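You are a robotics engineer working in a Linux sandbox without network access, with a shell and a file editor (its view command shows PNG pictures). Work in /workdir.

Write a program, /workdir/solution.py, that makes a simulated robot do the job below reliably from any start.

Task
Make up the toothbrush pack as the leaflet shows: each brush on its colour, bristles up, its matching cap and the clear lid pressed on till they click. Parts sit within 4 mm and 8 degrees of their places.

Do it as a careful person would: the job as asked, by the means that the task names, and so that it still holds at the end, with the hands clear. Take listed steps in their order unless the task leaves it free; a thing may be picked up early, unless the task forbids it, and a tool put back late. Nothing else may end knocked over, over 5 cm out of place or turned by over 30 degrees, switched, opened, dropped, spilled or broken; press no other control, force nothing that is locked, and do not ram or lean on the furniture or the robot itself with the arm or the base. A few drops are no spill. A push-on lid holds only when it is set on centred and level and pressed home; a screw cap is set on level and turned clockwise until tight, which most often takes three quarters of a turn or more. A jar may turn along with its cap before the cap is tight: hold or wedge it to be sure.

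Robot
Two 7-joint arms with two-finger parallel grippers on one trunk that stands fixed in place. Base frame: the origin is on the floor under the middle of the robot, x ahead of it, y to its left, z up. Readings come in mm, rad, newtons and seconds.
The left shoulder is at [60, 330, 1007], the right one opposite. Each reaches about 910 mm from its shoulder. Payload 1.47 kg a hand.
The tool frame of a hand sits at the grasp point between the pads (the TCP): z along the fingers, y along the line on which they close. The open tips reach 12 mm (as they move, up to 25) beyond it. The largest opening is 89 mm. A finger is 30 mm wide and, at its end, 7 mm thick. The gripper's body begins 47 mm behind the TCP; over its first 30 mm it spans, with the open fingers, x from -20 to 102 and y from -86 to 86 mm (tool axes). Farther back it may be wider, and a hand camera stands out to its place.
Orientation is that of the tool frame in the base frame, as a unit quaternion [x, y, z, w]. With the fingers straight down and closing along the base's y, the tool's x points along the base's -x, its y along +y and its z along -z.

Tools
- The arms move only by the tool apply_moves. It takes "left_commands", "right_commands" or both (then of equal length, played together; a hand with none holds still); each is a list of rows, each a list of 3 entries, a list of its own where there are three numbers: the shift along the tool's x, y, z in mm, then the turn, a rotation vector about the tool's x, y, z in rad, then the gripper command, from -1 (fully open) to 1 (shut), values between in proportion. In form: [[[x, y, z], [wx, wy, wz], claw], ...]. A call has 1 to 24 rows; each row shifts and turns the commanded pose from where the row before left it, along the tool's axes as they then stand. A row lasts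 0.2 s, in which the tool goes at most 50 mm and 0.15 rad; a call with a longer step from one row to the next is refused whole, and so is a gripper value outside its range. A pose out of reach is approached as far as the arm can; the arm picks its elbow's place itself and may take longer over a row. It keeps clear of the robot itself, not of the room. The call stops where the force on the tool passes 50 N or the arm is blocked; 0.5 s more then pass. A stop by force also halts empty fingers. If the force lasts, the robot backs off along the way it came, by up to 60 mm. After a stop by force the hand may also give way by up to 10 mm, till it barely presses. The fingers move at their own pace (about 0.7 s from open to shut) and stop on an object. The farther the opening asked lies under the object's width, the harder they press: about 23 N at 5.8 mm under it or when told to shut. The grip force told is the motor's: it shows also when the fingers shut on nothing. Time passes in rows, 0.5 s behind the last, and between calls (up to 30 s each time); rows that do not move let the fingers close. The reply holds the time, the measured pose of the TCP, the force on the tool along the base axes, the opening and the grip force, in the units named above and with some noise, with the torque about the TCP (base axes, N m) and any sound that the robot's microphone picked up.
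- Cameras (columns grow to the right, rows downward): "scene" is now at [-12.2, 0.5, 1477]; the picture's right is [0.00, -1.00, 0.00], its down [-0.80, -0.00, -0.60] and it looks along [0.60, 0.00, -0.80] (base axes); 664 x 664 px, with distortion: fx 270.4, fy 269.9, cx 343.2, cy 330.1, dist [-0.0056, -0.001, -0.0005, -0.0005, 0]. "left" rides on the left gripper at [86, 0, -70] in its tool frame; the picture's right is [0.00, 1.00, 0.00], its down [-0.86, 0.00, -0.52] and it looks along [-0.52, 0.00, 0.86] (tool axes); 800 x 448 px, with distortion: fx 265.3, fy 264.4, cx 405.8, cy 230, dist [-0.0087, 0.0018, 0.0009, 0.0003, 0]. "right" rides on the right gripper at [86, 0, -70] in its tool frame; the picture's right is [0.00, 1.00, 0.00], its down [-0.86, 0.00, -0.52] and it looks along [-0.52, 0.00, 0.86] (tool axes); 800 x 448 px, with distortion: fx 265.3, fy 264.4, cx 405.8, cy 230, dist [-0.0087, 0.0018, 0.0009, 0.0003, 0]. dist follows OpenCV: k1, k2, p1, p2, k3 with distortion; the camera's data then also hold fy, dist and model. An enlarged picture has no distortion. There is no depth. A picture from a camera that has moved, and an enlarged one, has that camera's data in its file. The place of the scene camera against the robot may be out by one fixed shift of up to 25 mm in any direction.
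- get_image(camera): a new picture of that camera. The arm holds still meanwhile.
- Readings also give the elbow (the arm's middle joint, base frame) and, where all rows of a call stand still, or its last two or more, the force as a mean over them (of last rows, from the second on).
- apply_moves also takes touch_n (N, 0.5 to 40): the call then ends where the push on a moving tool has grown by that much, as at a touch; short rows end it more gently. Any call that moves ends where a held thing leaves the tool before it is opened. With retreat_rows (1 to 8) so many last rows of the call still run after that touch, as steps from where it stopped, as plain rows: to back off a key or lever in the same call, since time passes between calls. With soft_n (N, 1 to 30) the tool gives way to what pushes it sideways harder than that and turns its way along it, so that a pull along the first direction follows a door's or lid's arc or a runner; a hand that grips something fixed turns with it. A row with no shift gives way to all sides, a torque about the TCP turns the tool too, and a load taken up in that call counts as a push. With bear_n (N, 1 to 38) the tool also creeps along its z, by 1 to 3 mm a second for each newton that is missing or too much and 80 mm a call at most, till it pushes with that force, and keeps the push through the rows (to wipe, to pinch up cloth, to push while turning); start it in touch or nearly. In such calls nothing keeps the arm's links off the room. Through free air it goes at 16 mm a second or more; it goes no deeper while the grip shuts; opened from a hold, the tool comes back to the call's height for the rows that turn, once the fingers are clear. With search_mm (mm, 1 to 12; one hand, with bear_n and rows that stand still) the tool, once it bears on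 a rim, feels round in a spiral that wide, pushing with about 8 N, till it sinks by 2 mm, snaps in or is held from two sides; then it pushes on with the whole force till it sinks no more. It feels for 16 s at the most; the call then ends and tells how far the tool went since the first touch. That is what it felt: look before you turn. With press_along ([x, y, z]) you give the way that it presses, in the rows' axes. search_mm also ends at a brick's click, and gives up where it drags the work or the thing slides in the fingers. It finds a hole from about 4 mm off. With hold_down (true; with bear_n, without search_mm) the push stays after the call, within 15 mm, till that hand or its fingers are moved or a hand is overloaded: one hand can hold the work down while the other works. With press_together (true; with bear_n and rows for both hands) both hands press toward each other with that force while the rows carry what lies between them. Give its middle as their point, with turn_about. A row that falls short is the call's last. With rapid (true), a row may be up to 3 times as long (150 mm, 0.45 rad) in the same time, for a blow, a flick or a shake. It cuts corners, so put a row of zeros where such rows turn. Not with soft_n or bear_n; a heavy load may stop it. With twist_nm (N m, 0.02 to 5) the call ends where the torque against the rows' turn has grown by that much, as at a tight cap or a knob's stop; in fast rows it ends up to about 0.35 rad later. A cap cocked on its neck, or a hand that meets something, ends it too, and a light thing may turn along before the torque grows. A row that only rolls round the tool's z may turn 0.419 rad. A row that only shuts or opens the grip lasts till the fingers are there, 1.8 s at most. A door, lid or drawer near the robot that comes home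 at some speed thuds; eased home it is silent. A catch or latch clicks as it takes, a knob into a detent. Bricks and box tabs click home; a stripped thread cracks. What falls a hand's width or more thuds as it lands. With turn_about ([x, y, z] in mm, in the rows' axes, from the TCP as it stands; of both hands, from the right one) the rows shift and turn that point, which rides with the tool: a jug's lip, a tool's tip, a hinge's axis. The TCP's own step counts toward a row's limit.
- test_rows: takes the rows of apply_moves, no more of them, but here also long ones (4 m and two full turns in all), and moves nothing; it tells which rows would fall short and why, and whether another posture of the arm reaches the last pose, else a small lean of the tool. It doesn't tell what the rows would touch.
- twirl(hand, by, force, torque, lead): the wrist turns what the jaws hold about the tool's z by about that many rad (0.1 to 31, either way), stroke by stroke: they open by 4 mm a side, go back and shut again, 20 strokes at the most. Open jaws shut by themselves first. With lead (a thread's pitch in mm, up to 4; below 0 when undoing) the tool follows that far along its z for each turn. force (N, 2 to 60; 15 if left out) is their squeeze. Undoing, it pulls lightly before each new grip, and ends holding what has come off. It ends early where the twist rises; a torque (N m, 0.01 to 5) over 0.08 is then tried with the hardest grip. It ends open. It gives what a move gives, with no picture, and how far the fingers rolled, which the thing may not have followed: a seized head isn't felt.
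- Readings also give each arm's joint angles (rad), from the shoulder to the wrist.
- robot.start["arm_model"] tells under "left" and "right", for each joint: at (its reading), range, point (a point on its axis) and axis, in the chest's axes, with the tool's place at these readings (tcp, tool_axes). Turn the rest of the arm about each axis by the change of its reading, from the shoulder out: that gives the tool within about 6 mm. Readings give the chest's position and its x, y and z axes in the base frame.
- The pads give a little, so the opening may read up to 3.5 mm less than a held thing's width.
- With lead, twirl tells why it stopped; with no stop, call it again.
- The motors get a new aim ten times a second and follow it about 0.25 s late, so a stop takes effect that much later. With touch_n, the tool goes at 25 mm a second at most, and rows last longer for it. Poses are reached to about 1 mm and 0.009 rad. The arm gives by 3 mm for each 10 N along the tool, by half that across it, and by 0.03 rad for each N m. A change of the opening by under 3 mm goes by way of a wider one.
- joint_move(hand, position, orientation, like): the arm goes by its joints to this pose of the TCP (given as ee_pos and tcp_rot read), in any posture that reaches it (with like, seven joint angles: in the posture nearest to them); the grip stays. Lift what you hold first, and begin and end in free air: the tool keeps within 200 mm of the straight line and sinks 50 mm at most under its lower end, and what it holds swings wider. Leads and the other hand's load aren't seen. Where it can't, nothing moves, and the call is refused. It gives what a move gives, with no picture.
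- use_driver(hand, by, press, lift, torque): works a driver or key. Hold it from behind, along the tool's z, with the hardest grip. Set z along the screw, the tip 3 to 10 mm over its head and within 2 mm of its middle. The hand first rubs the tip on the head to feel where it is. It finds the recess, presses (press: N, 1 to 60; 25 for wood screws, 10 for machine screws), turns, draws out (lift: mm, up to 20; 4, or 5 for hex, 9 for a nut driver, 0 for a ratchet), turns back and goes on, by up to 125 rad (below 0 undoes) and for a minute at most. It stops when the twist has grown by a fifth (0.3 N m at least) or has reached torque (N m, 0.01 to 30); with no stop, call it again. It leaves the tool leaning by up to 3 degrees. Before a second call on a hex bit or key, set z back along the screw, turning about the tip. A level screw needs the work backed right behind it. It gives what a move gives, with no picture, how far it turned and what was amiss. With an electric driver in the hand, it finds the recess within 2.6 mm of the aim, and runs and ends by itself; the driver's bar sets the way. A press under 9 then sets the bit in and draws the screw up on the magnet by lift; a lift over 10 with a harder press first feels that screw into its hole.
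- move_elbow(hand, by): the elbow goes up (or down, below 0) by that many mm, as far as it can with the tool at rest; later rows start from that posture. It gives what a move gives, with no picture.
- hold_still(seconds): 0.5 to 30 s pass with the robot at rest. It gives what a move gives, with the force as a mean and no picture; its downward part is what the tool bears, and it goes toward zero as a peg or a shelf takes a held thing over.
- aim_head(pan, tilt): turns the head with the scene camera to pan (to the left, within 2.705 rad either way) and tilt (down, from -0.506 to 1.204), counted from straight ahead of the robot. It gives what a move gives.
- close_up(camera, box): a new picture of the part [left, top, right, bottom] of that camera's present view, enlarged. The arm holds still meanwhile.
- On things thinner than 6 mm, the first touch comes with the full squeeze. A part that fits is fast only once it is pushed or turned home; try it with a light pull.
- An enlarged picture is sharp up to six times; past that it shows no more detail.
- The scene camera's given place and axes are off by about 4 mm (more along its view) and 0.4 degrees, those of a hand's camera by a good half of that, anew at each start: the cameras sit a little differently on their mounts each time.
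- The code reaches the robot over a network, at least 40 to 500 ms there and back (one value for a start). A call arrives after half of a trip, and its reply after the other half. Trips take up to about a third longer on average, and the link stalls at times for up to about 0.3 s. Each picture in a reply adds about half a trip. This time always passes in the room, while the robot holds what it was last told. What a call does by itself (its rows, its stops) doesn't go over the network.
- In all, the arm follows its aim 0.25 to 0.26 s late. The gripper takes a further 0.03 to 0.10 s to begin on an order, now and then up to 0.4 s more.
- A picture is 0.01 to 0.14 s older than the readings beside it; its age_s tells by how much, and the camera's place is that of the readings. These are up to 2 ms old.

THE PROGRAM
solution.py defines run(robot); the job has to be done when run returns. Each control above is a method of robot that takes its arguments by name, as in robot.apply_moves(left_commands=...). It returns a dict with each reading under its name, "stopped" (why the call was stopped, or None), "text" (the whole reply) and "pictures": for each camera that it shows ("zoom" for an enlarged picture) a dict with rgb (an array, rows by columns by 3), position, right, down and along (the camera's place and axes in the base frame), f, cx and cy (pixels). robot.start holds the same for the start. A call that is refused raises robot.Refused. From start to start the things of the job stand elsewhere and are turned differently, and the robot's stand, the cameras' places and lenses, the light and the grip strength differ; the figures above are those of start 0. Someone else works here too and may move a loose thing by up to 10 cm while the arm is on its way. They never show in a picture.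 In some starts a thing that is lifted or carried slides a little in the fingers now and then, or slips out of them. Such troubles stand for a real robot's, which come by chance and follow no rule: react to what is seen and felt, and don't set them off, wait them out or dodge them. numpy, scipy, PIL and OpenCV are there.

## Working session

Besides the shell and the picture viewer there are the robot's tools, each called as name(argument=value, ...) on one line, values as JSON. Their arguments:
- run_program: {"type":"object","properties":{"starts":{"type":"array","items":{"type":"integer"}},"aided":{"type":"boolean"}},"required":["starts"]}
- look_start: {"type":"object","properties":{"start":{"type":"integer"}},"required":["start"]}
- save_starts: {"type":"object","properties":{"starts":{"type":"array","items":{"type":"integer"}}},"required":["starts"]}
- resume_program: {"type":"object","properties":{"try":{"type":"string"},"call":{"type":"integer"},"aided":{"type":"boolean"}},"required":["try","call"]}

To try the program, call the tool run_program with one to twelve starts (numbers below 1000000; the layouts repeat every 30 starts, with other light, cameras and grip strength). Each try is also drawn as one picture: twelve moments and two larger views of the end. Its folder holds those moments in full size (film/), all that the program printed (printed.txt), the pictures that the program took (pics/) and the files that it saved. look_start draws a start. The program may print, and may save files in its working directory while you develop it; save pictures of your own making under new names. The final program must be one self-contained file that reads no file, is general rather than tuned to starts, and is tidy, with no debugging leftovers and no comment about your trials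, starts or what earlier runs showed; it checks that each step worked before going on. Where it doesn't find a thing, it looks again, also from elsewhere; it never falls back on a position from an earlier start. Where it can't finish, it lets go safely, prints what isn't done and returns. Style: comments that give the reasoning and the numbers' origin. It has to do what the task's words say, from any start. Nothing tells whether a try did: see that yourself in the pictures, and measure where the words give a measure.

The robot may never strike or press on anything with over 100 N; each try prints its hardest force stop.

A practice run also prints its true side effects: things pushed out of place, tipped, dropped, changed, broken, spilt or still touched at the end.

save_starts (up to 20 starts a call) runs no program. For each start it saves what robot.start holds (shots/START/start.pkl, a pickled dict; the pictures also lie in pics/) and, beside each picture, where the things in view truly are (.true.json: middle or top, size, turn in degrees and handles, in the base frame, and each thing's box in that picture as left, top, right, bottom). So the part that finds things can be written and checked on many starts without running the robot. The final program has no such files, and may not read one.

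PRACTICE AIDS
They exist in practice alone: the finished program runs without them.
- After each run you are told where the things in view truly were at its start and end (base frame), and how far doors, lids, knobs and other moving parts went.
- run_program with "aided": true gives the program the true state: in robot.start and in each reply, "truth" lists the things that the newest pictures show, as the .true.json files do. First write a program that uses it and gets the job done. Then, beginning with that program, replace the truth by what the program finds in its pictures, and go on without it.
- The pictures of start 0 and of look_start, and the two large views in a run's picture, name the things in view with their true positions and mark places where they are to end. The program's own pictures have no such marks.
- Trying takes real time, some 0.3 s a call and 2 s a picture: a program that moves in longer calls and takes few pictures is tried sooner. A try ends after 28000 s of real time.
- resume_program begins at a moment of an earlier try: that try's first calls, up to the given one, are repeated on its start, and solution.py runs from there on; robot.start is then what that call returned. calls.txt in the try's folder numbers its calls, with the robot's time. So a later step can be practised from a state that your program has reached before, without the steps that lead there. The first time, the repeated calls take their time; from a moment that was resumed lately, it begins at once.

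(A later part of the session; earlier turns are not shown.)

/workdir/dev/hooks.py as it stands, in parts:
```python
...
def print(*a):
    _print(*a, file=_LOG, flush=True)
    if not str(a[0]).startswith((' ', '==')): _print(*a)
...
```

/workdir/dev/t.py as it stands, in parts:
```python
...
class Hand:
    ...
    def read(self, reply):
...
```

```bash
cd /workdir; cat > dev/tr.py <<'EOF'
import sys, re
# tr.py run pattern [before after count] : the log's sections round the troubles
t = open(f'runs/{sys.argv[1]}/log.txt').read(); pat = sys.argv[2]
b, a, n = (list(map(int, sys.argv[3:6])) + [0, 0, 1][len(sys.argv[3:6]):])
parts = re.split(r'(?m)^(?=== )', t); shown = set()
for i, p in enumerate(parts):
    if re.search(pat, p) and n > 0:
        n -= 1
        for k in range(max(0, i - b), min(len(parts), i + a + 1)):
            if k not in shown:
                shown.add(k); print('\n'.join(re.sub(r'\.0\b| +(?=[ \]])', '', l)[:230] for l in parts[k].split('\n') if 'fit inspect' not in l and l))
EOF
echo "## 15"; python3 dev/tr.py 027_start15 "green cap$|at the green cap" 0 0 2; python3 dev/tr.py 027_start15 "out of reach" 0 0 1; echo "## 16"; python3 dev/tr.py 027_start16 "landed" 0 0 2; echo "## 17";  python3 dev/tr.py 027_start17 "out of reach" 0 0 1
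```

```text
## 15
== fit_cap ['green'] c185 t=395.6
 spot green cap ['v2'] [([610, -107], 83, 0.98)]
 fit measure_cap green cap v43 s=0.79 d=[-1.3 0.2 2.3 -0. -0. -0.6] at [ 610. -105.9 755.9] -97.9 [([610, -107, 754], 172, 90)]
 fit measure_cap green cap v44 s=0.85 d=[ 0.3 -0. -1.4 0. -0. 0.1] at [ 610. -106.2 754.4] -97.8 [([610, -107, 754], 172, 90)]
 touch pick c197 short=-2 err=[-0.6 0.6 1.9 0.2 -0.4 -0.1] gap=36.5 F=[0.3, 0, -1.1]
Trouble: the fingers shut to 0.1 mm at the green cap
 move park c201 err=[-1.1 -2.2 7.9 0.3 -0.3 -0.2] [0.012, -0.328, -0.134, 2.37, -0.044, 1.103, 1.501]
 fit measure_base base v45 s=0.82 d=[ 0.3 0.8 -0.1 -0. -0. -0.] at [643. 105.2 743.5] -88.6 [([643, 105, 750], -89, 0)]
== fit_cap ['green'] c205 t=446.6
 spot green cap ['v2'] [([610, -107], 83, 0.98)]
 fit measure_cap green cap v46 s=0.00 d=[0. 0. 0. 0. 0. 0.] at [ 609.7 -107.2 753.6] -97.3 [([654, -130, 754], 124, 90)]
 spot green cap ['v47'] [([654, -130], 34, 0.98), ([657, 9], 11, 0.54)]
 fit measure_cap green cap v48 s=0.91 d=[-1.1 0.7 1.5 -0. -0. 0.8] at [ 655. -129.6 755.1] -145.7 [([654, -130, 754], 124, 90)]
 fit measure_cap green cap v49 s=0.84 d=[ 0.2 -0. -0.6 -0. -0. -0.1] at [ 654.8 -129.7 754.4] -145.7 [([654, -130, 754], 124, 90)]
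 touch pick c221 short=24.4 err=[ 2.4 2.6 -24.2 -0.2 -0.3 0.2] gap=35.7 F=[-0.4, -0.2, 1.9]
Trouble: a finger landed on something at the green cap
 fit measure_base base v50 s=0.81 d=[ 0.7 0.6 -0.4 -0. -0. -0.] at [643.7 104.5 743.2] -88.6 [([644, 105, 750], -89, 0)]
== fit_lid [] c290 t=639.5
 spot lid ['v47'] [([666, -238], 165, 0.71), ([480, -112], -171, 0.69)]
 fit measure_lid lid v61 s=0.97 d=[ 0.9 2.9 2.6 -0. -0. 7.4] at [ 667.6 -235.4 792.2] -7.6 [([667, -235, 769], -8, 0)]
 touch pick c296 short=-0.3 err=[ 0.5 1. 0.3 -0.1 -0.1 -0.] gap=44.3 F=[0.1, 0.1, 0.4]
 fit measure_base base v62 s=0.77 d=[ 0. 0. -0.3 -0. -0. 0.1] at [648.3 105.6 743.3] -88 [([648, 105, 750], -88, 0)]
 ! c303 apply_moves None ['right hand out of reach, approached as far as the arm can: row 21 (row 21: the arm is stretched; short by 8 mm and 0.035 rad)']
Trouble: the right hand was stopped: out of reach
## 16
== fit_cap ['blue'] c121 t=290.9
 spot blue cap ['v2'] [([660, -216], 90, 0.98), ([664, -98], 131, 0.54)]
 fit measure_cap blue cap v31 s=0.91 d=[ 0.9 -1.8 1.6 -0. -0. 0.2] at [ 657.9 -216.6 755.3] -89.7 [([658, -217, 754], 180, 90)]
 fit measure_cap blue cap v32 s=0.94 d=[ 0.6 0. -1.9 0. -0. -0.1] at [ 658. -217.1 753.4] -89.8 [([658, -217, 754], 180, 90)]
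 touch pick c133 short=11.5 err=[ 1.3 0.2 -11.4 -0.1 0. 0.1] gap=36 F=[-0.6, 0, 0.3]
Trouble: a finger landed on something at the blue cap
 move park c136 err=[-2.6 -1. 8.3 0.2 -0.2 0.1] [-0.016, -0.325, -0.105, 2.37, -0.033, 1.098, 1.484]
 fit measure_base base v33 s=0.84 d=[ 0.2 0.8 -0. -0. -0. -0.] at [641.2 -28.1 743.7] -89.5 [([642, -28, 750], -90, 0)]
== fit_cap ['blue'] c140 t=344
 spot blue cap ['v2'] [([660, -216], 90, 0.98), ([664, -98], 131, 0.54)]
 fit measure_cap blue cap v34 s=0.00 d=[0. 0. 0. 0. 0. 0.] at [ 659.8 -215.6 753.7] -89.9 [([633, -235, 754], 179, 90)]
 spot blue cap ['v35'] [([632, -235], 91, 0.98), ([599, -82], 127, 0.88)]
 fit measure_cap blue cap v36 s=0.83 d=[-1.5 1.1 3.6 -0. -0. -1.5] at [ 632.9 -233.7 757.3] -90.4 [([633, -235, 754], 179, 90)]
 fit measure_cap blue cap v37 s=0.91 d=[ 1.3 -0. -3.6 0. -0. 0.1] at [ 632.9 -234.9 753.7] -90.4 [([633, -235, 754], 179, 90)]
 touch pick c156 short=8.8 err=[ 0.3 -0.2 -8.8 0.3 0.2 -0.] gap=35.4 F=[1.4, -0.2, 1.3]
Trouble: a finger landed on something at the blue cap
 move park c159 err=[ 1.3 -1.2 5.3 0. -0.2 0.] 
 fit measure_base base v38 s=0.86 d=[ 0.2 0.7 -0.1 -0. -0. -0.] at [641.9 -28.3 743.6] -89.5 [([642, -28, 750], -90, 0)]
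## 17
== fit_cap ['orange'] c217 t=535.7
 spot orange cap ['v2'] [([759, -267], 89, 0.98), ([626, -9], 79, 0.55)]
 fit measure_cap orange cap v46 s=0.83 d=[-1.7 -1.5 4. -0. -0. 1.1] at [ 757.8 -265.7 757.8] -89.6 [([758, -267, 754], 180, 90)]
 fit measure_cap orange cap v47 s=0.89 d=[ 1.4 0. -3.7 0. -0. -0.6] at [ 757.8 -267.1 754.1] -90.2 [([758, -267, 754], 180, 90)]
 touch pick c229 short=-0.6 err=[-0.3 0.5 0.6 -0.2 0.1 0.1] gap=36.4 F=[0.4, -0.3, 0.6]
 fit check_grip orange cap v48 s=0.79 d=[-0. -0. -0.3 0. -0. 0.] at [ 690.8 -178.7 768.] -89.8 [([691, -179, 768], -180, 90)]
 fit fit_cap base v49 s=0.56 d=[ 0.7 0. -0. -0. 0. 0.2] at [643.5 -59.9 743.8] -89.7 [([644, -59, 750], -90, 0)]
 fit fit_cap orange brush v49 s=0.50 d=[ 1.2 0.4 -0. 0. 0. 0.1] at [690.4 -59.8 757.1] -89.6 [0, 0.88] [([691, -60, 761], -180, 90)]
 touch fit_cap c235 short=6.2 err=[-0.6 -0. -6.3 0.2 -0.1 -0.3] gap=16.6 F=[0, -0.2, -0.1]
 move fit_cap c236 err=[ 0.7 -0.2 0.2 -0.4 -0. 0.3] 
 move fit_cap c237 err=[ 0. -0.2 -0.1 0.2 -0.1 -0.3] 
 touch fit_cap c238 short=0.5 err=[-0.5 -0.5 -0.3 0. -0.1 0.4] gap=16.6 F=[-0.7, 0.2, 0]
 ! c239 apply_moves ['heard: snap']
 touch fit_cap c239 short=3.3 err=[-3.3 -0.7 0.2 -0.2 -0.2 0.3] gap=16.6 F=[1.3, -0.9, 0]
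 move fit_cap c243 err=[ 3. -1.3 6.7 0.1 0. -0.2] [0.401, 0.981, 0.052, 1.058, 0.269, 0.997, 1.869]
 move park c244 err=[-7.6 3.3 0.9 -0.2 0.1 -0.] [-0.154, -0.314, -0.002, 2.342, 0.002, 1.108, -1.735]
 ! c246 apply_moves None ['left hand out of reach, approached as far as the arm can: row 10 (row 10: the arm is stretched; short by 2 mm and 0.07 rad)']
Trouble: the left hand was stopped: out of reach
 fit measure_base base v50 s=0.64 d=[-0. 1.3 0.1 0. -0. -0.4] at [644.8 -59.9 743.9] -90.1 [([644, -60, 750], -90, 0)]
```

```bash
cd /workdir && for s in 17 18 19 20; do echo "## $s"; python3 dev/tr.py 027_start$s "== fit_lid" 0 1 2 | grep -v "spot\|measure_base" | head -34 | cut -c1-150; done
```

```text
## 17
== fit_lid [] c251 t=619.1
 fit measure_lid lid v51 s=0.92 d=[-3.5 3.5 1.1 -0. 0. -0.9] at [ 733.4 -383.8 790.9] 0.3 [([733, -384, 769], 0, 0)]
 touch pick c257 short=0.5 err=[ 0.1 0.1 -0.5 0.1 -0.2 -0.1] gap=44.5 F=[0.4, 0.6, -0.1]
 move fit_lid c265 err=[ 0.2 -0.1 1. -0.1 -0.2 0.1] 
 touch fit_lid c266 short=1.2 err=[-0. 0.3 -1.2 -0.1 0.3 -0.4] gap=22.1 F=[-0.1, 0.1, -0.4]
== press_lid [] c269 t=670.1
 touch press_lid c272 short=0.1 err=[ 0.1 0.9 -0.1 -0.1 -0.4 0.] gap=0.2 F=[-0.1, -0.4, -0.4]
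 touch press_lid c273 short=8.5 err=[-0. 0.4 -8.5 -0.1 -0.2 0.1] gap=0.2 F=[-0.2, -0.1, 0.6]
 touch press_lid c274 short=38.4 err=[ -0.2 1.6 -38.4 -0.5 0. 0.1] gap=0.2 F=[-0.1, 0, 0.5]
 touch press_lid c275 short=38.2 err=[ -0. 1.2 -38.2 -0.5 0. 0.1] gap=0.2 F=[-0.1, -0.1, 1.5]
Trouble: the lid did not click; it stood 3.2 mm high
 move park c277 err=[ 4.3 -1.8 0.1 0. 0. 0.] 
== fit_lid [] c278 t=691
 fit measure_lid lid v53 s=1.00 d=[ 1.6 -1.5 2.6 -0. -0. 0.7] at [646.2 -58.4 796.5] 90.7 [([648, -59, 772], 90, 3)]
 touch pick c282 short=0.1 err=[ 0.4 -0.1 -0.1 -0.2 -0.1 -0.3] gap=44.5 F=[0.4, 0.8, -0.7]
 move fit_lid c291 err=[ 0.3 -0.1 -0.2 -0.1 0. 0.] 
 touch fit_lid c292 short=0.3 err=[-0.3 -1.1 -0.3 -0.1 0. 0.] gap=22 F=[1, 0, -0.1]
 touch fit_lid c293 short=3.8 err=[-0.9 -0.6 -3.7 0.3 0.1 0.] gap=22 F=[0.6, 0.1, 0.5]
== press_lid [] c296 t=740
 touch press_lid c299 short=0.8 err=[ 0.8 0.2 -0.8 0. 0. 0.] gap=0 F=[0.4, 0.1, 0.3]
 touch press_lid c300 short=5.6 err=[ 0.8 0.1 -5.6 0. 0. 0.] gap=0 F=[-0.6, 0.4, 0.6]
 ! c301 apply_moves ['heard: snap']
 touch press_lid c301 short=35.4 err=[ 0.8 1.2 -35.4 -0.5 -0. 0.] gap=0 F=[-0.5, 0.8, -0.1]
The pack is made up.
calls 304 pictures 54 clock 760.1 real 587
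## 18
== fit_lid [] c242 t=520.9
 fit measure_lid lid v51 s=0.95 d=[-0.8 1.2 1.5 -0. -0. 0.9] at [ 683.3 -334.8 791.2] 0.2 [([683, -334, 769], 0, 0)]
 touch pick c248 short=0.6 err=[ 0.8 0.3 -0.6 0.1 0.1 0.1] gap=44.1 F=[0.3, 0.3, 0.1]
 move fit_lid c256 err=[-0.7 0.4 -0.4 -0. 0.2 -0.1] 
 touch fit_lid c257 short=-0.1 err=[-0.5 1. 0.1 0. -0.3 -0.1] gap=22.2 F=[0.2, -0.5, -0.5]
 touch fit_lid c258 short=14.4 err=[ -0.1 1.1 -14.4 -0.1 -0.4 -0.1] gap=22.2 F=[0.5, 0.2, 0.7]
== press_lid [] c261 t=568.6
 touch press_lid c264 short=0.8 err=[ 0.9 -0.6 -0.9 -0.2 -0.2 -0.1] gap=0 F=[-0.3, -0.4, 0.4]
 touch press_lid c265 short=7.7 err=[ 0. -0.9 -7.7 -0.2 -0.2 -0.1] gap=0 F=[-0.5, -0.4, 0.5]
 touch press_lid c266 short=38.6 err=[ 2.1 3. -38.7 -0.6 0.1 -0.1] gap=0 F=[0, 1, 0.8]
 touch press_lid c267 short=38.9 err=[ 2.2 3.4 -38.7 -0.6 0.2 0.1] gap=0 F=[-0.6, -1.2, 1.8]
Trouble: the lid did not click; it stood 3.7 mm high
 move park c269 err=[-1.4 -2.8 5.2 0. -0.2 -0.] 
== fit_lid [] c270 t=589.4
 fit measure_lid lid v53 s=0.44 d=[ 1.5 4.4 2.6 -0. 0. 0.9] at [641.1 -3. 796.2] 91.5 [([652, -3, 772], 91, 3)]
 fit measure_lid lid v54 s=0.00 d=[0. 0. 0. 0. 0. 0.] at [ 684.1 -336. 789.7] -0.7 [([652, -3, 772], 91, 3)]
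 fit measure_lid lid v57 s=0.38 d=[ 2.9 -3.2 11.3 -0. 0. 9.1] at [ 484.4 -273. 801.] 0.1 [([652, -3, 772], 91, 3)]
 fit measure_lid lid v61 s=0.37 d=[ -0.4 -1.2 1.1 -0. -0. -10.3] at [ 480.9 -114. 790.8] -0.4 [([652, -3, 772], 91, 3)]
 fit measure_lid lid v62 s=0.42 d=[ 0.2 -0.4 -0. 0. -0. 23.9] at [496. 31. 789.7] 90.2 [([652, -3, 772], 91, 3)]
 fit measure_lid lid v63 s=0.47 d=[ 2.7 1.3 0.2 0. 0. -1.4] at [710.1 -44.9 789.9] 90.9 [([652, -3, 772], 91, 3)]
 fit measure_lid lid v64 s=0.42 d=[ 0. -0.1 0. 0. -0. 15.2] at [496.1 -48. 789.7] 90.2 [([652, -3, 772], 91, 3)]
Trouble: the lid is nowhere to be seen
== fit_lid [] c296 t=646.7
 fit measure_lid lid v67 s=0.32 d=[ 1.4 -4. 9.4 -0. 0. 6.] at [ 488. -274.8 799.1] 0 [([652, -3, 772], 91, 3)]
 fit measure_lid lid v71 s=0.36 d=[ 1.4 1. 1.8 0. -0. -5.7] at [ 482.1 -112.4 791.5] -0.4 [([652, -3, 772], 91, 3)]
 fit measure_lid lid v72 s=0.42 d=[-0.1 0.5 0. 0. -0. 14.5] at [495.8 37.6 789.7] 90.1 [([652, -3, 772], 91, 3)]
 fit measure_lid lid v73 s=0.45 d=[-4.4 4.6 15.2 0. 0. -7.1] at [708.4 -47.3 804.9] 94.9 [([652, -3, 772], 91, 3)]
 fit measure_lid lid v74 s=0.15 d=[-0.5 1.2 2.2 0. 0. -1.] at [475.9 74.4 791.9] -23.3 [([652, -3, 772], 91, 3)]
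Trouble: the lid is nowhere to be seen
## 19
== fit_lid [] c265 t=547.7
 fit measure_lid lid v56 s=1.00 d=[-0.9 0.3 2.5 0. 0. 6.3] at [ 683. -334.7 792.3] 0.3 [([683, -334, 769], 0, 0)]
 touch pick c271 short=-0 err=[ 0.5 -0.6 0. 0.2 0.2 0.2] gap=44.5 F=[0, 0.4, 0.5]
 move fit_lid c279 err=[-0.7 0.3 0.2 -0.2 -0.1 -0.2] 
 touch fit_lid c280 short=0.8 err=[-0.3 -0.2 -0.8 -0.2 0.3 -0.2] gap=22.1 F=[0.1, -0.7, -0.5]
 touch fit_lid c281 short=8 err=[ 0.1 1. -8. 0.1 0.2 -0.2] gap=22.1 F=[-0.4, -0.9, -0.3]
== press_lid [] c284 t=594.1
 touch press_lid c287 short=0.5 err=[ 0.8 -0. -0.5 0.1 -0.1 0.3] gap=0.2 F=[-0.5, 0, -0.5]
 touch press_lid c288 short=8.5 err=[ 0.9 -0.5 -8.5 0.1 -0.1 0.3] gap=0.2 F=[0.5, -0.3, 1.2]
 touch press_lid c289 short=38.4 err=[ 0.8 0.7 -38.4 -0.2 0.2 0.5] gap=0.2 F=[-0.8, 0.3, 0.6]
 touch press_lid c290 short=38.4 err=[ 0.5 1.2 -38.4 -0.3 0.2 -0.] gap=0.2 F=[-0.7, 0.2, 1.9]
Trouble: the lid did not click; it stood 3.4 mm high
 move park c292 err=[ 0.5 -5.4 0.6 -0. -0.2 -0.1] 
== fit_lid [] c293 t=613.5
 fit measure_lid lid v58 s=0.97 d=[ 2.2 -4.3 2. 0. -0. 0.3] at [651.9 -6.9 795.8] 89.8 [([653, -7, 772], 90, 3)]
 touch pick c297 short=1.2 err=[-0.1 0.4 -1.2 0.1 0.1 0.2] gap=43.9 F=[1, 0.6, 0.1]
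 move park c303 err=[-2. -5.2 2. 0.1 0.4 0.2] 
 move fit_lid c306 err=[-0.5 -0.9 1.6 -0.2 0. 0.1] 
 touch fit_lid c307 short=-0.4 err=[-0.1 0.8 0.3 0.2 0. 0.1] gap=21.9 F=[0.5, -0.7, 0.1]
 touch fit_lid c308 short=9.9 err=[ -0.7 -0.1 -10. 0.2 0. 0.1] gap=21.9 F=[0.2, 0.1, -0.2]
== press_lid [] c311 t=655.2
 touch press_lid c314 short=-2.1 err=[0.6 0.8 2.1 0.4 0.1 0.1] gap=0.1 F=[-0.3, 0.1, -0.9]
 touch press_lid c315 short=8.3 err=[ 1.5 0.8 -8.2 0.2 0.1 0.1] gap=0.1 F=[0.4, -0.4, -0.8]
 ! c316 apply_moves ['heard: snap']
 touch press_lid c316 short=35.8 err=[ 0.6 1.7 -35.7 -0.2 0. 0.1] gap=0.1 F=[0.5, -1.1, 1]
The pack is made up.
calls 319 pictures 59 clock 672.2 real 529
## 20
== fit_lid [] c246 t=528.7
 fit measure_lid lid v51 s=1.00 d=[ 3.9 3.3 2.7 -0. 0. 7.7] at [ 683.4 -283.7 792.5] 0.4 [([683, -284, 769], 0, 0)]
 touch pick c252 short=-1.1 err=[-1.4 0.1 1.1 0.1 -0.2 -0.2] gap=43.4 F=[0, -1.1, -0.8]
 move fit_lid c260 err=[ 0.4 -0.3 0.3 -0.2 -0.4 -0.3] 
 touch fit_lid c261 short=0.5 err=[ 0.5 0.7 -0.5 0.2 0.1 0.2] gap=22.1 F=[0.4, -0.1, -0.5]
 touch fit_lid c262 short=8.2 err=[ 0.2 0.1 -8.2 0.2 0.1 0.2] gap=22.1 F=[0.2, 0.3, -0.7]
== press_lid [] c265 t=576
 touch press_lid c268 short=-0.2 err=[-0.4 0.3 0.2 -0.2 -0.4 0.2] gap=0 F=[-0.5, -0.2, -0.2]
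 touch press_lid c269 short=6.2 err=[-0.2 0. -6.2 -0.2 -0.4 -0.3] gap=0 F=[0, -0.1, 0.2]
 ! c270 apply_moves ['heard: snap']
 touch press_lid c270 short=35.8 err=[ -0.1 1.1 -35.8 -0.2 0.1 -0.1] gap=0 F=[-0.7, 0.2, 1.7]
 move park c272 err=[-1.8 4.8 2. -0.2 0.2 -0.] 
The pack is made up.
calls 273 pictures 52 clock 594.1 real 447
```

```bash
cd /workdir && wc -l dev/*.py && cat dev/build.sh && cat dev/a_geo.py dev/b_view.py
```

```text
    76 dev/a_geo.py
    67 dev/b_view.py
   344 dev/c_model.py
    29 dev/col.py
   201 dev/d_hand.py
    17 dev/dbg.py
    66 dev/e1.py
    82 dev/e2.py
    11 dev/e3.py
     5 dev/ed.py
   469 dev/f_job.py
   101 dev/hooks.py
    63 dev/kin.py
    27 dev/ld.py
    51 dev/lib0.py
    46 dev/m1.py
     9 dev/m10.py
    18 dev/m11.py
    27 dev/m12.py
    10 dev/m13.py
    57 dev/m2.py
    57 dev/m2b.py
     9 dev/m3.py
    16 dev/m4.py
    12 dev/m5.py
    17 dev/m6.py
    18 dev/m7.py
    26 dev/m8.py
    15 dev/m9.py
    11 dev/mont.py
  1183 dev/t.py
    10 dev/t1.py
    40 dev/tools.py
    11 dev/tr.py
    13 dev/v.py
  3214 total
#!/bin/bash
# build.sh [final | folder call]
cd /workdir; cat dev/a_geo.py dev/b_view.py dev/c_model.py dev/d_hand.py dev/f_job.py > solution.py
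if [ "$1" != final ]; then cat dev/hooks.py >> solution.py; if [ -n "$2" ]; then echo "RESUME = ('$1', $2)"; else echo "RESUME = None"; fi >> solution.py; fi
python3 -m pyflakes solution.py 2>/dev/null | head; python3 -c "import solution" && wc -l solution.py
from itertools import product, takewhile

import cv2
import numpy as np
from scipy.ndimage import map_coordinates, uniform_filter1d
from scipy.spatial.transform import Rotation

# ---------------------------------------------------------------- geometry (mm, rad)

X, Y, Z = np.eye(3)


def turn(vector):
    return Rotation.from_rotvec(vector).as_matrix()


def turn_vector(matrix):
    return Rotation.from_matrix(matrix).as_rotvec()


def wrap(angle):
    return (angle + np.pi) % (2 * np.pi) - np.pi


def unit(vectors):
    return vectors / np.maximum(np.linalg.norm(vectors, axis=-1, keepdims=True), 1e-9)


class Pose:
    """A rigid frame. `a @ b` chains two frames, `a(points)` carries points out of frame a."""

    def __init__(self, p=(0, 0, 0), R=None):
        self.p = np.array(p, float)
        self.R = np.eye(3) if R is None else np.array(R, float)

    @staticmethod
    def flat(p, yaw):
        return Pose(p, turn(yaw * Z))

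    def __matmul__(self, other):
        return Pose(self(other.p), self.R @ other.R)

    def __call__(self, points):
        return np.asarray(points, float) @ self.R.T + self.p

    def inv(self):
        return Pose(-self.p @ self.R, self.R.T)

    def shifted(self, shift):
        """Moved along the outer frame's axes."""
        return Pose(self.p + shift, self.R)

    def nudged(self, six):
        """Shifted along and turned about its own axes."""
        return self @ Pose(six[:3], turn(six[3:]))

    def six(self):
        return np.r_[self.p, turn_vector(self.R)]

    def distance(self, other):
        """(mm, rad) between two frames."""
        six = (self.inv() @ other).six()
        return np.linalg.norm(six[:3]), np.linalg.norm(six[3:])

    @property
    def yaw(self):
        return np.arctan2(self.R[1, 0], self.R[0, 0])


def grid(xs, ys, zs):
    return np.stack(np.meshgrid(xs, ys, zs, indexing="ij"), -1).reshape(-1, 3).astype(float)


def corners(half_sizes):
    return grid(*[(-h, h) for h in half_sizes])


# ---------------------------------------------------------------- pictures

TABLE = 740.0   # a table's usual height: aims the first looks, until a touch has measured it

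# Middle hue and its half range in degrees, and the least saturation. Wood has a hue near
# orange but stays under a saturation of 0.62; the trays are bluish but stay under 0.35.
COLOURS = {"orange": (21, 14, 0.68), "green": (132, 32, 0.40),
           "pink": (338, 26, 0.27), "blue": (222, 16, 0.50)}


class View:
    """A picture with its camera. `mount` corrects how the camera sits on the hand; `blocks` are
    the corners of convex bodies, the gripper's parts, that hide what lies behind them."""

    def __init__(self, picture, mount=None, blocks=()):
        self.rgb = np.ascontiguousarray(picture["rgb"])
        axes = np.array([picture["right"], picture["down"], picture["along"]], float).T
        self.told = Pose(picture["position"], Rotation.from_matrix(axes).as_matrix())
        self.camera = self.told if mount is None else self.told.nudged(mount)
        self.f = np.array([picture["f"], picture.get("fy") or picture["f"]], float)
        self.centre = np.array([picture["cx"], picture["cy"]], float)
        self.size = np.array(self.rgb.shape[1::-1])
        self.smooth = cv2.GaussianBlur(self.rgb.astype(np.float32), (0, 0), 0.7)
        self.hue, self.sat, self.val = cv2.split(cv2.cvtColor(self.smooth, cv2.COLOR_RGB2HSV))
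        self.blocks = blocks
        self.masks = {}

    def project(self, points, camera=None):
        """Pixels of base-frame points. Lens distortion is left out: enlarged pictures have
        none, and in whole ones, used for coarse finding alone, it is under 3 px."""
        local = (camera or self.camera).inv()(points)
        return local[..., :2] / np.maximum(local[..., 2:], 1.0) * self.f + self.centre

    def shows(self, pixels, margin=1):
        return ((pixels >= margin) & (pixels <= self.size - 1 - margin)).all(-1)

    def mask(self, name):
        """1 where the picture has that colour, else 0."""
        if name not in self.masks:
            hue, sat, val = self.hue, self.sat, self.val
            if name in COLOURS:
                middle, spread, least = COLOURS[name]
                mask = (abs((hue - middle + 180) % 360 - 180) < spread) & (sat > least) & (sat * val > 14)
            elif name == "vivid":
                mask = sum(self.mask(colour) for colour in COLOURS) > 0
            elif name == "pale":        # the base's cream, a brush's white ribs and bristles
                mask = (sat < 0.45) & (val > 0.38 * np.percentile(val[::4, ::4], 98)) & (self.mask("vivid") == 0)
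            elif name == "clear":       # the lid's handle: brighter than round it, and under 36 mm wide
                width = int(36 * self.f[0] / (self.camera.p[2] - TABLE - 50)) | 1
                around = cv2.morphologyEx(val, cv2.MORPH_OPEN, cv2.getStructuringElement(cv2.MORPH_ELLIPSE, (width, width)))
                mask = (val > 1.11 * around) & (sat < 0.35)
            else:                       # "finger"
                mask = np.zeros(val.shape, np.uint8)
                for block in self.blocks:
                    cv2.fillConvexPoly(mask, cv2.convexHull(self.project(block).clip(-9999, 9999).astype(np.int32)), 1)
            self.masks[name] = mask.astype(np.float32)
        return self.masks[name]

    @staticmethod
    def sample(image, pixels):
        return map_coordinates(image, [pixels[..., 1], pixels[..., 0]], order=1, mode="nearest")

    def at(self, image, points):
        """An image's values at base-frame points, and which of these are in sight."""
        pixels = self.project(points)
        return self.sample(image, pixels), self.shows(pixels) & (self.sample(self.mask("finger"), pixels) < 0.5)
```

```bash
cd /workdir && cat dev/c_model.py
```

```text
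# ---------------------------------------------------------------- the parts
# All sizes were measured on enlarged hand-camera pictures. Each shape tells, in its own frame:
#   anchor, stencil  for finding it in a wide view: a point on a colour, and groups of points
#                    that have (1) or have not (0) a colour;
#   edges(eye)       for measuring it: groups of (points, outward directions, tangents, the colour
#                    inside, the colour outside or None for any other);
#   marks            white patterns on it, as (middle, pattern).

CELL = 0.2                                        # the size of a pattern's cells


def pattern(middles, half, margin):
    """White boxes of that half size at these middles, as (their common middle, picture)."""
    middle = middles.mean(0)
    xs, ys = (CELL * np.arange(-n, n + 1) for n in ((np.ptp(middles, axis=0)[:2] / 2 + half + margin) / CELL).astype(int))
    cells = grid(xs, ys, [0])[:, None, :2] + (middle - middles)[:, :2]
    white = (abs(cells) < half).all(-1).any(-1).reshape(len(xs), len(ys))
    return middle, cv2.GaussianBlur(white.astype(np.float32), (0, 0), 1.5)


def rectangle(middle, half, corner, spacing, inside, outside):
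    """The edge groups of a level rectangle, without its rounded corners."""
    groups = []
    for outward in (X, Y, -X, -Y):
        along = np.cross(Z, outward)
        out, length = half[:2] @ abs(outward[:2]), half[:2] @ abs(along[:2]) - corner
        points = middle + out * outward + np.outer(np.linspace(-length, length, max(6, int(2 * length / spacing))), along)
        groups.append((points, np.tile(outward, (len(points), 1)), np.tile(along, (len(points), 1)), inside, outside))
    return groups


def box_stencil(colour, half, gap):
    """That colour inside a rectangle and not `gap` mm outside any of its sides."""
    xs, ys = (np.linspace(3 - h, h - 3, n) for h, n in zip(half, (7, 3)))
    outside = [grid(xs, [side * (half[1] + gap)], [0]) for side in (-1, 1)]
    outside += [grid([side * (half[0] + gap)], ys, [0]) for side in (-1, 1)]
    return [(colour, grid(xs, ys, [0]), 1)] + [(colour, points, 0) for points in outside]


class Base:
    """The pack's base. Origin: the middle of its printed floor; x runs toward the brush heads."""
    HALF = np.array([107.0, 73.0, 0.0])
    FLOOR = 4.0                                   # the printed floor over the table
    RIM = 5.5                                     # the rim's top over the floor
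    SEAT = 9.3                                    # the clips carry a brush this high over the floor
    BARE_X = (-33.0, 38.0)                        # a finger fits between and before the rows of clips
    LANES = {"blue": -46.5, "pink": -15.5, "green": 15.5, "orange": 46.5}     # y, as on the leaflet
    PATCH_X, PATCH_HALF = 67.3, np.array([30.75, 12.5])
    name, height, marks = "base", FLOOR, []

    def __init__(self):
        self.extent = corners(self.HALF + [12, 12, 0])
        self.anchor = "green", np.array([self.PATCH_X - 20, self.LANES["green"], 0])
        # Bristles may hide a patch's far half.
        self.stencil = [(colour, grid((42, 49, 56), y + np.array([-8, 0, 8]), [0]), 1) for colour, y in self.LANES.items()]
        self.stencil += [("vivid", grid((42, 66, 92), [y], [0]), 0) for y in (-66, 66)]
        self.stencil += [("vivid", grid([31], (-56, -37, -25, -6, 6, 25, 37, 56), [0]), 0),
                         ("vivid", grid([92], (-56, -37, -25, -6, 6, 25, 37, 56), [0]), 1)]

    def edges(self, eye):
        groups = rectangle([0, 0, self.RIM - 0.5], self.HALF, 14, 4.0, "lighter", None)
        # Where the rim's outer wall shows, its top edge is not the outline.
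        groups = [group for group in groups if group[1][0] @ (eye - group[0][0]) < 0]
        for colour, y in self.LANES.items():
            groups += rectangle([self.PATCH_X, y, 0], self.PATCH_HALF, 6, 3.0, colour, "pale")
        return groups


class Brush:
    """Origin: halfway along it, in the middle of the handle; x toward the head, z the bristles' way."""
    HALF = np.array([92.5, 6.0, 4.0])
    # x, half width and half height of its cross sections, up to the head
    SECTIONS = np.array([[-92.5, 3.0, 2.2], [-88.5, 5.2, 3.6], [-80, 5.65, 3.9], [0, 6.0, 4.0], [14, 5.9, 4.0],
                         [38, 3.1, 2.4], [46, 2.8, 2.0], [58, 2.8, 2.0], [68, 5.0, 2.0]])
    # Seven white ribs on the bristles' side of the handle, and the tips of the white tufts.
    RIBS = pattern(grid(1.75 + 3.85 * np.arange(-3, 4), [0], [4.4]), np.array([0.8, 3.6]), np.array([5.0, 1.2]))
    TUFTS = pattern(grid(78.2 + 3 * np.array([-3.5, -2.5, -1.5, 1.5, 2.5, 3.5]), (-3.1, 0, 3.1), [11.5]), np.array([1.2, 1.2]), 1.5)
    height, marks = 19.0, [RIBS, TUFTS]

    def __init__(self, colour):
        self.colour, self.name = colour, f"{colour} brush"
        self.extent = corners((108, 25, 10))
        self.anchor = colour, -45 * X
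        self.stencil = [(colour, grid(np.linspace(-86, -16, 11), (-2, 2), [0]), 1),
                        (colour, grid(np.linspace(18, 60, 8), [0], [0]), 1),
                        (colour, grid(np.linspace(-85, 15, 8), (-12, 12), [0]), 0),
                        (colour, grid((-100, -106), (-3, 0, 3), [0]), 0),
                        (colour, grid(np.linspace(38, 58, 5), (-6, 6), [0]), 0)]

    def rings(self, xs):
        angle = np.linspace(0, 2 * np.pi, 48, endpoint=False)
        # The sections are rounded rectangles: superellipses of the third power.
        c, s = (np.sign(v) * abs(v) ** (2 / 3) for v in (np.cos(angle), np.sin(angle)))
        w, h = (np.interp(xs, self.SECTIONS[:, 0], column)[:, None] for column in self.SECTIONS.T[1:])
        return np.stack([xs[:, None] + 0 * c, w * c, h * s], -1)

    def edges(self, eye):
        xs = np.arange(-91.0, 65, 2.0)            # farther on the bristles hide the outline
        rays = self.rings(xs) - eye
        across = unit(np.cross(X, -eye))
        bearing = (rays @ across) / (rays @ unit(-eye * (Y + Z)))
        groups = []
        for side in (-1, 1):
            line = self.rings(xs)[np.arange(len(xs)), (side * bearing).argmax(1)]
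            groups.append((line, np.tile(side * across, (len(xs), 1)), np.gradient(line, axis=0), self.colour, None))
        tail = self.rings(-self.HALF[:1])[0]
        rays = tail - eye
        last = tail[(rays[:, 0] / (rays @ unit(-eye * (Y + Z)))).argmin()]
        tail = last - (last @ across) * across + np.outer(np.linspace(-1, 1, 5), across)
        groups.append((tail, np.tile(-X, (5, 1)), np.tile(across, (5, 1)), self.colour, None))
        return groups


class Cap:
    """A box with edges rounded by 2 mm, about its middle. x runs from its open mouth to its
    closed end, as it sits on a brush; z is its 20 mm side."""
    HALF = np.array([18.0, 8.0, 10.0])
    height, marks = 14.0, []

    def __init__(self, colour):
        self.colour, self.name = colour, f"{colour} cap"
        self.extent = corners(self.HALF + 16)
        self.anchor = colour, np.zeros(3)
        self.stencil = box_stencil(colour, self.HALF, 9)          # a slanted view shows its sides too
        ball = unit(grid(*[np.linspace(0, 1, 4)] * 3)[1:])
        self.cloud = np.vstack([(self.HALF - 2 + 2 * ball) * sign for sign in corners((1, 1, 1))])

    def edges(self, eye):
        ahead = unit(-eye)
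        u = unit(np.cross(ahead, np.eye(3)[abs(ahead).argmin()]))
        rays = self.cloud - eye
        flat = np.c_[rays @ u, rays @ np.cross(ahead, u)] / (rays @ ahead)[:, None]
        outline = self.cloud[cv2.convexHull(1000 * flat.astype(np.float32), returnPoints=False)[:, 0]]
        groups = []
        for a, b in zip(outline, np.roll(outline, -1, 0)):
            count = int(np.linalg.norm(b - a))
            if count >= 6:                        # the straight sides alone
                points = a + np.outer((np.arange(count) + 0.5) / count, b - a)
                outward = unit(np.cross(b - a, a - eye))
                outward *= np.sign(outward @ a)
                groups.append((points, np.tile(outward, (count, 1)), np.tile(b - a, (count, 1)), self.colour, None))
        return groups


class Handle:
    """The bar on the lid, the one part of it that shows well. Origin: the middle of its top."""
    HALF = np.array([35.0, 11.0, 0.0])
    TOP = 50.0                                    # over the lid's lower edge
    name, height, marks = "lid", TOP, []

    def __init__(self):
        self.extent = corners(self.HALF + [16, 16, 0])
        self.anchor = "clear", np.zeros(3)
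        self.stencil = box_stencil("clear", self.HALF, 7)
        self.stencil.append(("clear", grid(np.linspace(-60, 60, 7), (-34, -26, 26, 34), [0]), 0))

    def edges(self, eye):
        # Its top looks lighter up to the middle of the rounded edges.
        return rectangle(-1.5 * Z, self.HALF - 0.7, 4, 1.2, "lighter", None)


# ---------------------------------------------------------------- finding and measuring

LIKE = 0.5      # a white pattern that is there matches by 0.65 or more, a bare place by under 0.3
FAR = 870.0     # the hands work up to this x; the leaflet, with its pictures of the parts, stands beyond


def spot(shape, views, table):
    """Looks for the shape, lying level, all over the table. Gives up to three (rough pose, score), the best first."""
    xs, ys = np.arange(360, FAR + 110, 2.0), np.arange(-660, 660, 2.0)
    cells = grid(xs, ys, [table + shape.height])
    layers = {}
    for name in {group[0] for group in shape.stencil}:
        values, seen = np.transpose([view.at(view.mask(name), cells) for view in views], (1, 0, 2))
        # What no picture shows counts half.
        layers[name] = (((values * seen).sum(0) + 0.005) / (seen.sum(0) + 0.01)).reshape(len(xs), len(ys))
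    anchors = cells[(layers[shape.anchor[0]].ravel() > 0.7) & (cells[:, 0] < FAR)]
    finds = []
    for yaw in np.radians(np.arange(0, 360, 3)):
        R, places, scores = turn(yaw * Z), anchors, np.ones(len(anchors))
        for name, points, wanted in shape.stencil:
            at = places[:, None] + (points - shape.anchor[1]) @ R.T
            i, j = (np.clip(np.rint((at[..., k] - axis[0]) / 2).astype(int), 0, len(axis) - 1) for k, axis in enumerate((xs, ys)))
            scores = scores * (1 - abs(layers[name][i, j] - wanted)).mean(1)
            places, scores = places[scores > 0.35], scores[scores > 0.35]     # true finds score over 0.5
        finds.append(np.c_[places - R @ shape.anchor[1], np.full(len(scores), yaw), scores])
    finds, poses = np.vstack(finds), []
    while len(finds) and len(poses) < 3:
        best = finds[finds[:, 4].argmax()]
        off = np.c_[finds[:, :3] - best[:3], wrap(finds[:, 3] - best[3])]
        near = np.linalg.norm(off[:, :3], axis=1) < 25
        mean = best[:4] + off[near & (abs(off[:, 3]) < 0.8) & (finds[:, 4] > 0.9 * best[4])].mean(0)
        poses.append((Pose.flat(mean[:3], mean[3]), best[4]))
        finds = finds[~near]
    return poses


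def between_trays(views, x, near_y, table):
    """The y halfway between the two trays, about that x. They are bluer than wood and cream."""
    ys = np.arange(0, 420, 2.0)
    edges = []
    for view, sign in zip(views, (1, -1)):
        red, _, blue = np.moveaxis(view.smooth, -1, 0)
        cells = grid(np.arange(x - 60, x + 140, 4.0), sign * ys, [table + 10])
        warmth, seen = view.at((red - blue) / (red + blue + 8), cells)
        seen &= view.at(cv2.dilate(view.mask("vivid"), np.ones((7, 7))), cells)[0] == 0
        # Each camera has its own colour cast, so the limit lies between its own extremes.
        cool, warm = np.percentile(warmth[seen], (15, 90))
        share = (seen & (warmth < 0.7 * cool + 0.3 * warm)).reshape(-1, len(ys)).mean(0)
        tray = uniform_filter1d(share, 5) > 0.2
        edges.append(sign * ys[(tray & (ys > sign * near_y + 75)).argmax()])
    return np.mean(edges)


def find_mark(view, pose, mark, reach):
    """Looks for a white pattern up to `reach` mm from where the pose has it. Gives its pixel
    and how like the pattern the picture is there (1 at most; 0 if it is out of sight)."""
    middle, picture = mark
    pad = int(reach / CELL) + 3
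    xs, ys = (CELL * np.arange(-(n // 2 + pad), n // 2 + pad + 1) for n in picture.shape)
    white, seen = view.at(view.smooth.min(-1), pose(middle + grid(xs, ys, [0])))
    if seen.reshape(len(xs), -1)[pad:-pad, pad:-pad].mean() < 0.55:
        return None, 0.0
    white[~seen] = white[seen].mean()
    likeness = cv2.matchTemplate(white.reshape(len(xs), -1), picture, cv2.TM_CCOEFF_NORMED)
    i, j = np.unravel_index(likeness.argmax(), likeness.shape)
    return view.project(pose(middle + CELL * np.array([i - pad, j - pad, 0]))), likeness[i, j]


def find_edges(view, pose, shape, reach):
    """Looks up to `reach` mm to both sides of the shape's outline for its edges in the picture.
    Gives the shape's points, the pixels found, the edges' normals and how many points were in sight."""
    found, in_sight = [], 0
    for points, outward, tangents, inside, outside in shape.edges(pose.inv()(view.camera.p)):
        pixels = view.project(pose(points))
        along = unit(view.project(pose(points + 0.2 * unit(tangents))) - pixels)
        normals = np.c_[-along[:, 1], along[:, 0]]
        step = ((view.project(pose(points + 0.2 * outward)) - pixels) * normals).sum(1)
        normals *= np.sign(step)[:, None]
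        px_per_mm = np.median(abs(step)) / 0.2
        side = int(np.clip(px_per_mm, 2, 8))      # each side of an edge is judged over about 1 mm
        half = int(np.ceil(reach * px_per_mm)) + side + 3
        offsets = np.arange(-half, half + 1.0)
        lines = pixels[:, None] + offsets[None, :, None] * normals[:, None]
        fingers = view.sample(view.mask("finger"), lines)
        seen = view.shows(pixels, side + 3) & (fingers[:, half - side:half + side + 1].mean(1) < 0.4)
        in_sight += seen.sum()

        def beside(profile, way):
            return np.roll(uniform_filter1d(profile, side, axis=1, mode="nearest"), -way * (side // 2 + 1), 1)

        colours = np.stack([view.sample(view.smooth[..., c], lines) for c in range(3)], -1)
        if inside == "lighter":                   # a faint edge: a step down by a tenth in brightness
            colours = uniform_filter1d(colours, 5, axis=0, mode="nearest")
            light = np.log(colours.sum(-1) + 1)
            score = np.tanh((beside(light, -1) - beside(light, 1)) / 0.08) * (1 - beside(fingers, 1))
        else:
            own = view.sample(view.mask(inside), lines)
            other = view.sample(view.mask(outside), lines) if outside else (1 - own) * (1 - fingers)
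            score = beside(own, -1) * beside(other, 1)
        score *= view.shows(lines, side + 2)
        score[:, :side + 2] = score[:, -side - 2:] = 0
        best = (score * (1 - 0.3 * abs(offsets) / half)).argmax(1)
        rows = np.arange(len(points))
        good = seen & (score[rows, best] > 0.55)
        # The masks' border shifts with shading; the steepest change of colour next to it doesn't.
        slope = np.linalg.norm(np.gradient(colours, axis=1), axis=-1)
        peak = (slope * (abs(offsets - offsets[best][:, None]) <= 3)).argmax(1)
        weight = np.maximum(slope - 0.5 * slope[rows, peak][:, None], 0) * (abs(offsets - offsets[peak][:, None]) <= 3)
        at = (weight * offsets).sum(1) / np.maximum(weight.sum(1), 1e-9)
        found.append(np.c_[points, pixels + at[:, None] * normals, normals][good])
    for mark in shape.marks:                      # a mark counts as eight edge points each way
        pixel, likeness = find_mark(view, pose, mark, reach + 0.5)
        if likeness > LIKE:
            found += [np.tile(np.r_[mark[0], pixel, normal], (8, 1)) for normal in np.eye(2)]
            in_sight += 16
    found = np.vstack(found)
    return found[:, :3], found[:, 3:5], found[:, 5:], in_sight


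def edge_misses(view, pose, edges, camera=None):
    """How far, in mm across the line of sight, the shape's points lie from the edges found."""
    points, pixels, normals, _ = edges
    camera = camera or view.camera
    placed = pose(points)
    depth = (placed - camera.p) @ camera.R[:, 2]
    return ((view.project(placed, camera) - pixels) * normals).sum(1) * depth / view.f[0]


def robust_solve(misses, values, spreads, tolerance, rounds=3):
    """Gauss-Newton on misses(values), with a prior of these spreads about zero. Misses of
    more than the tolerance count less and less (Cauchy weights)."""
    spreads = np.asarray(spreads, float)
    for _ in range(rounds):
        now = misses(values)
        slopes = np.stack([(misses(values + 1e-4 * e) - now) / 1e-4 for e in np.eye(len(values))], 1)
        weights = 1 / (tolerance ** 2 + now ** 2) / 4     # neighbouring points err alike
        values = values - np.linalg.solve(slopes.T @ (slopes * weights[:, None]) + np.diag(spreads ** -2),
                                          slopes.T @ (weights * now) + values / spreads ** 2)
    return values


def fit(shape, guess, views, spreads, reach=4.0):
    """Fits the shape's pose to the views. `spreads` tell how unsure the guess is along and about
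    its own axes. Gives the pose and the share of the outline in sight that lies on edges."""
    six = np.zeros(6)
    while True:
        edges = [find_edges(view, guess.nudged(six), shape, reach) for view in views]
        if min(len(e[0]) for e in edges) < 12:
            return guess, 0.0

        def misses(values):
            pose = guess.nudged(values)
            return np.concatenate([edge_misses(view, pose, e) for view, e in zip(views, edges)])

        six = robust_solve(misses, six, spreads, max(0.15, reach / 4))
        if reach < 0.7:
            return guess.nudged(six), (abs(misses(six)) < 0.5).sum() / sum(e[3] for e in edges)
        reach *= 0.6


def calibrate(base, guess, views):
    """Finds how a hand's camera really sits, from views of the resting base out of several
    directions. Gives the mount's correction, the base's pose and each view's middle miss in mm."""
    # The mount is told to about 2 mm and 0.22 degrees; the base lies level, at the height that was
    # felt; each reading of the camera's place has a noise of its own of about 0.1 mm.
    spreads = [2, 2, 3] + [0.004] * 3 + [10, 10, 0.1, 0.001, 0.001, 0.1] + [0.12] * 3 * len(views)
    values = np.zeros(len(spreads))

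    def cameras(values):
        return [view.told.nudged(values[:6]).shifted(noise) for view, noise in zip(views, values[12:].reshape(-1, 3))]

    def each(values):
        pose = guess.nudged(values[6:12])
        return [edge_misses(view, pose, e, camera) for view, e, camera in zip(views, edges, cameras(values))]

    # Each view is first fitted by itself, so that its edges are the right ones.
    edges = [find_edges(view, fit(base, guess, [view], [6, 6, 6, 0.01, 0.01, 0.05], 8)[0], base, 0.8) for view in views]
    for tolerance in (2, 0.5, 0.15):
        values = robust_solve(lambda v: np.concatenate(each(v)), values, spreads, tolerance)
    values[12:] = 0
    errors = [np.median(abs(m)) if len(m) > 40 else np.inf for m in each(values)]
    return values[:6], guess.nudged(values[6:12]), errors
```

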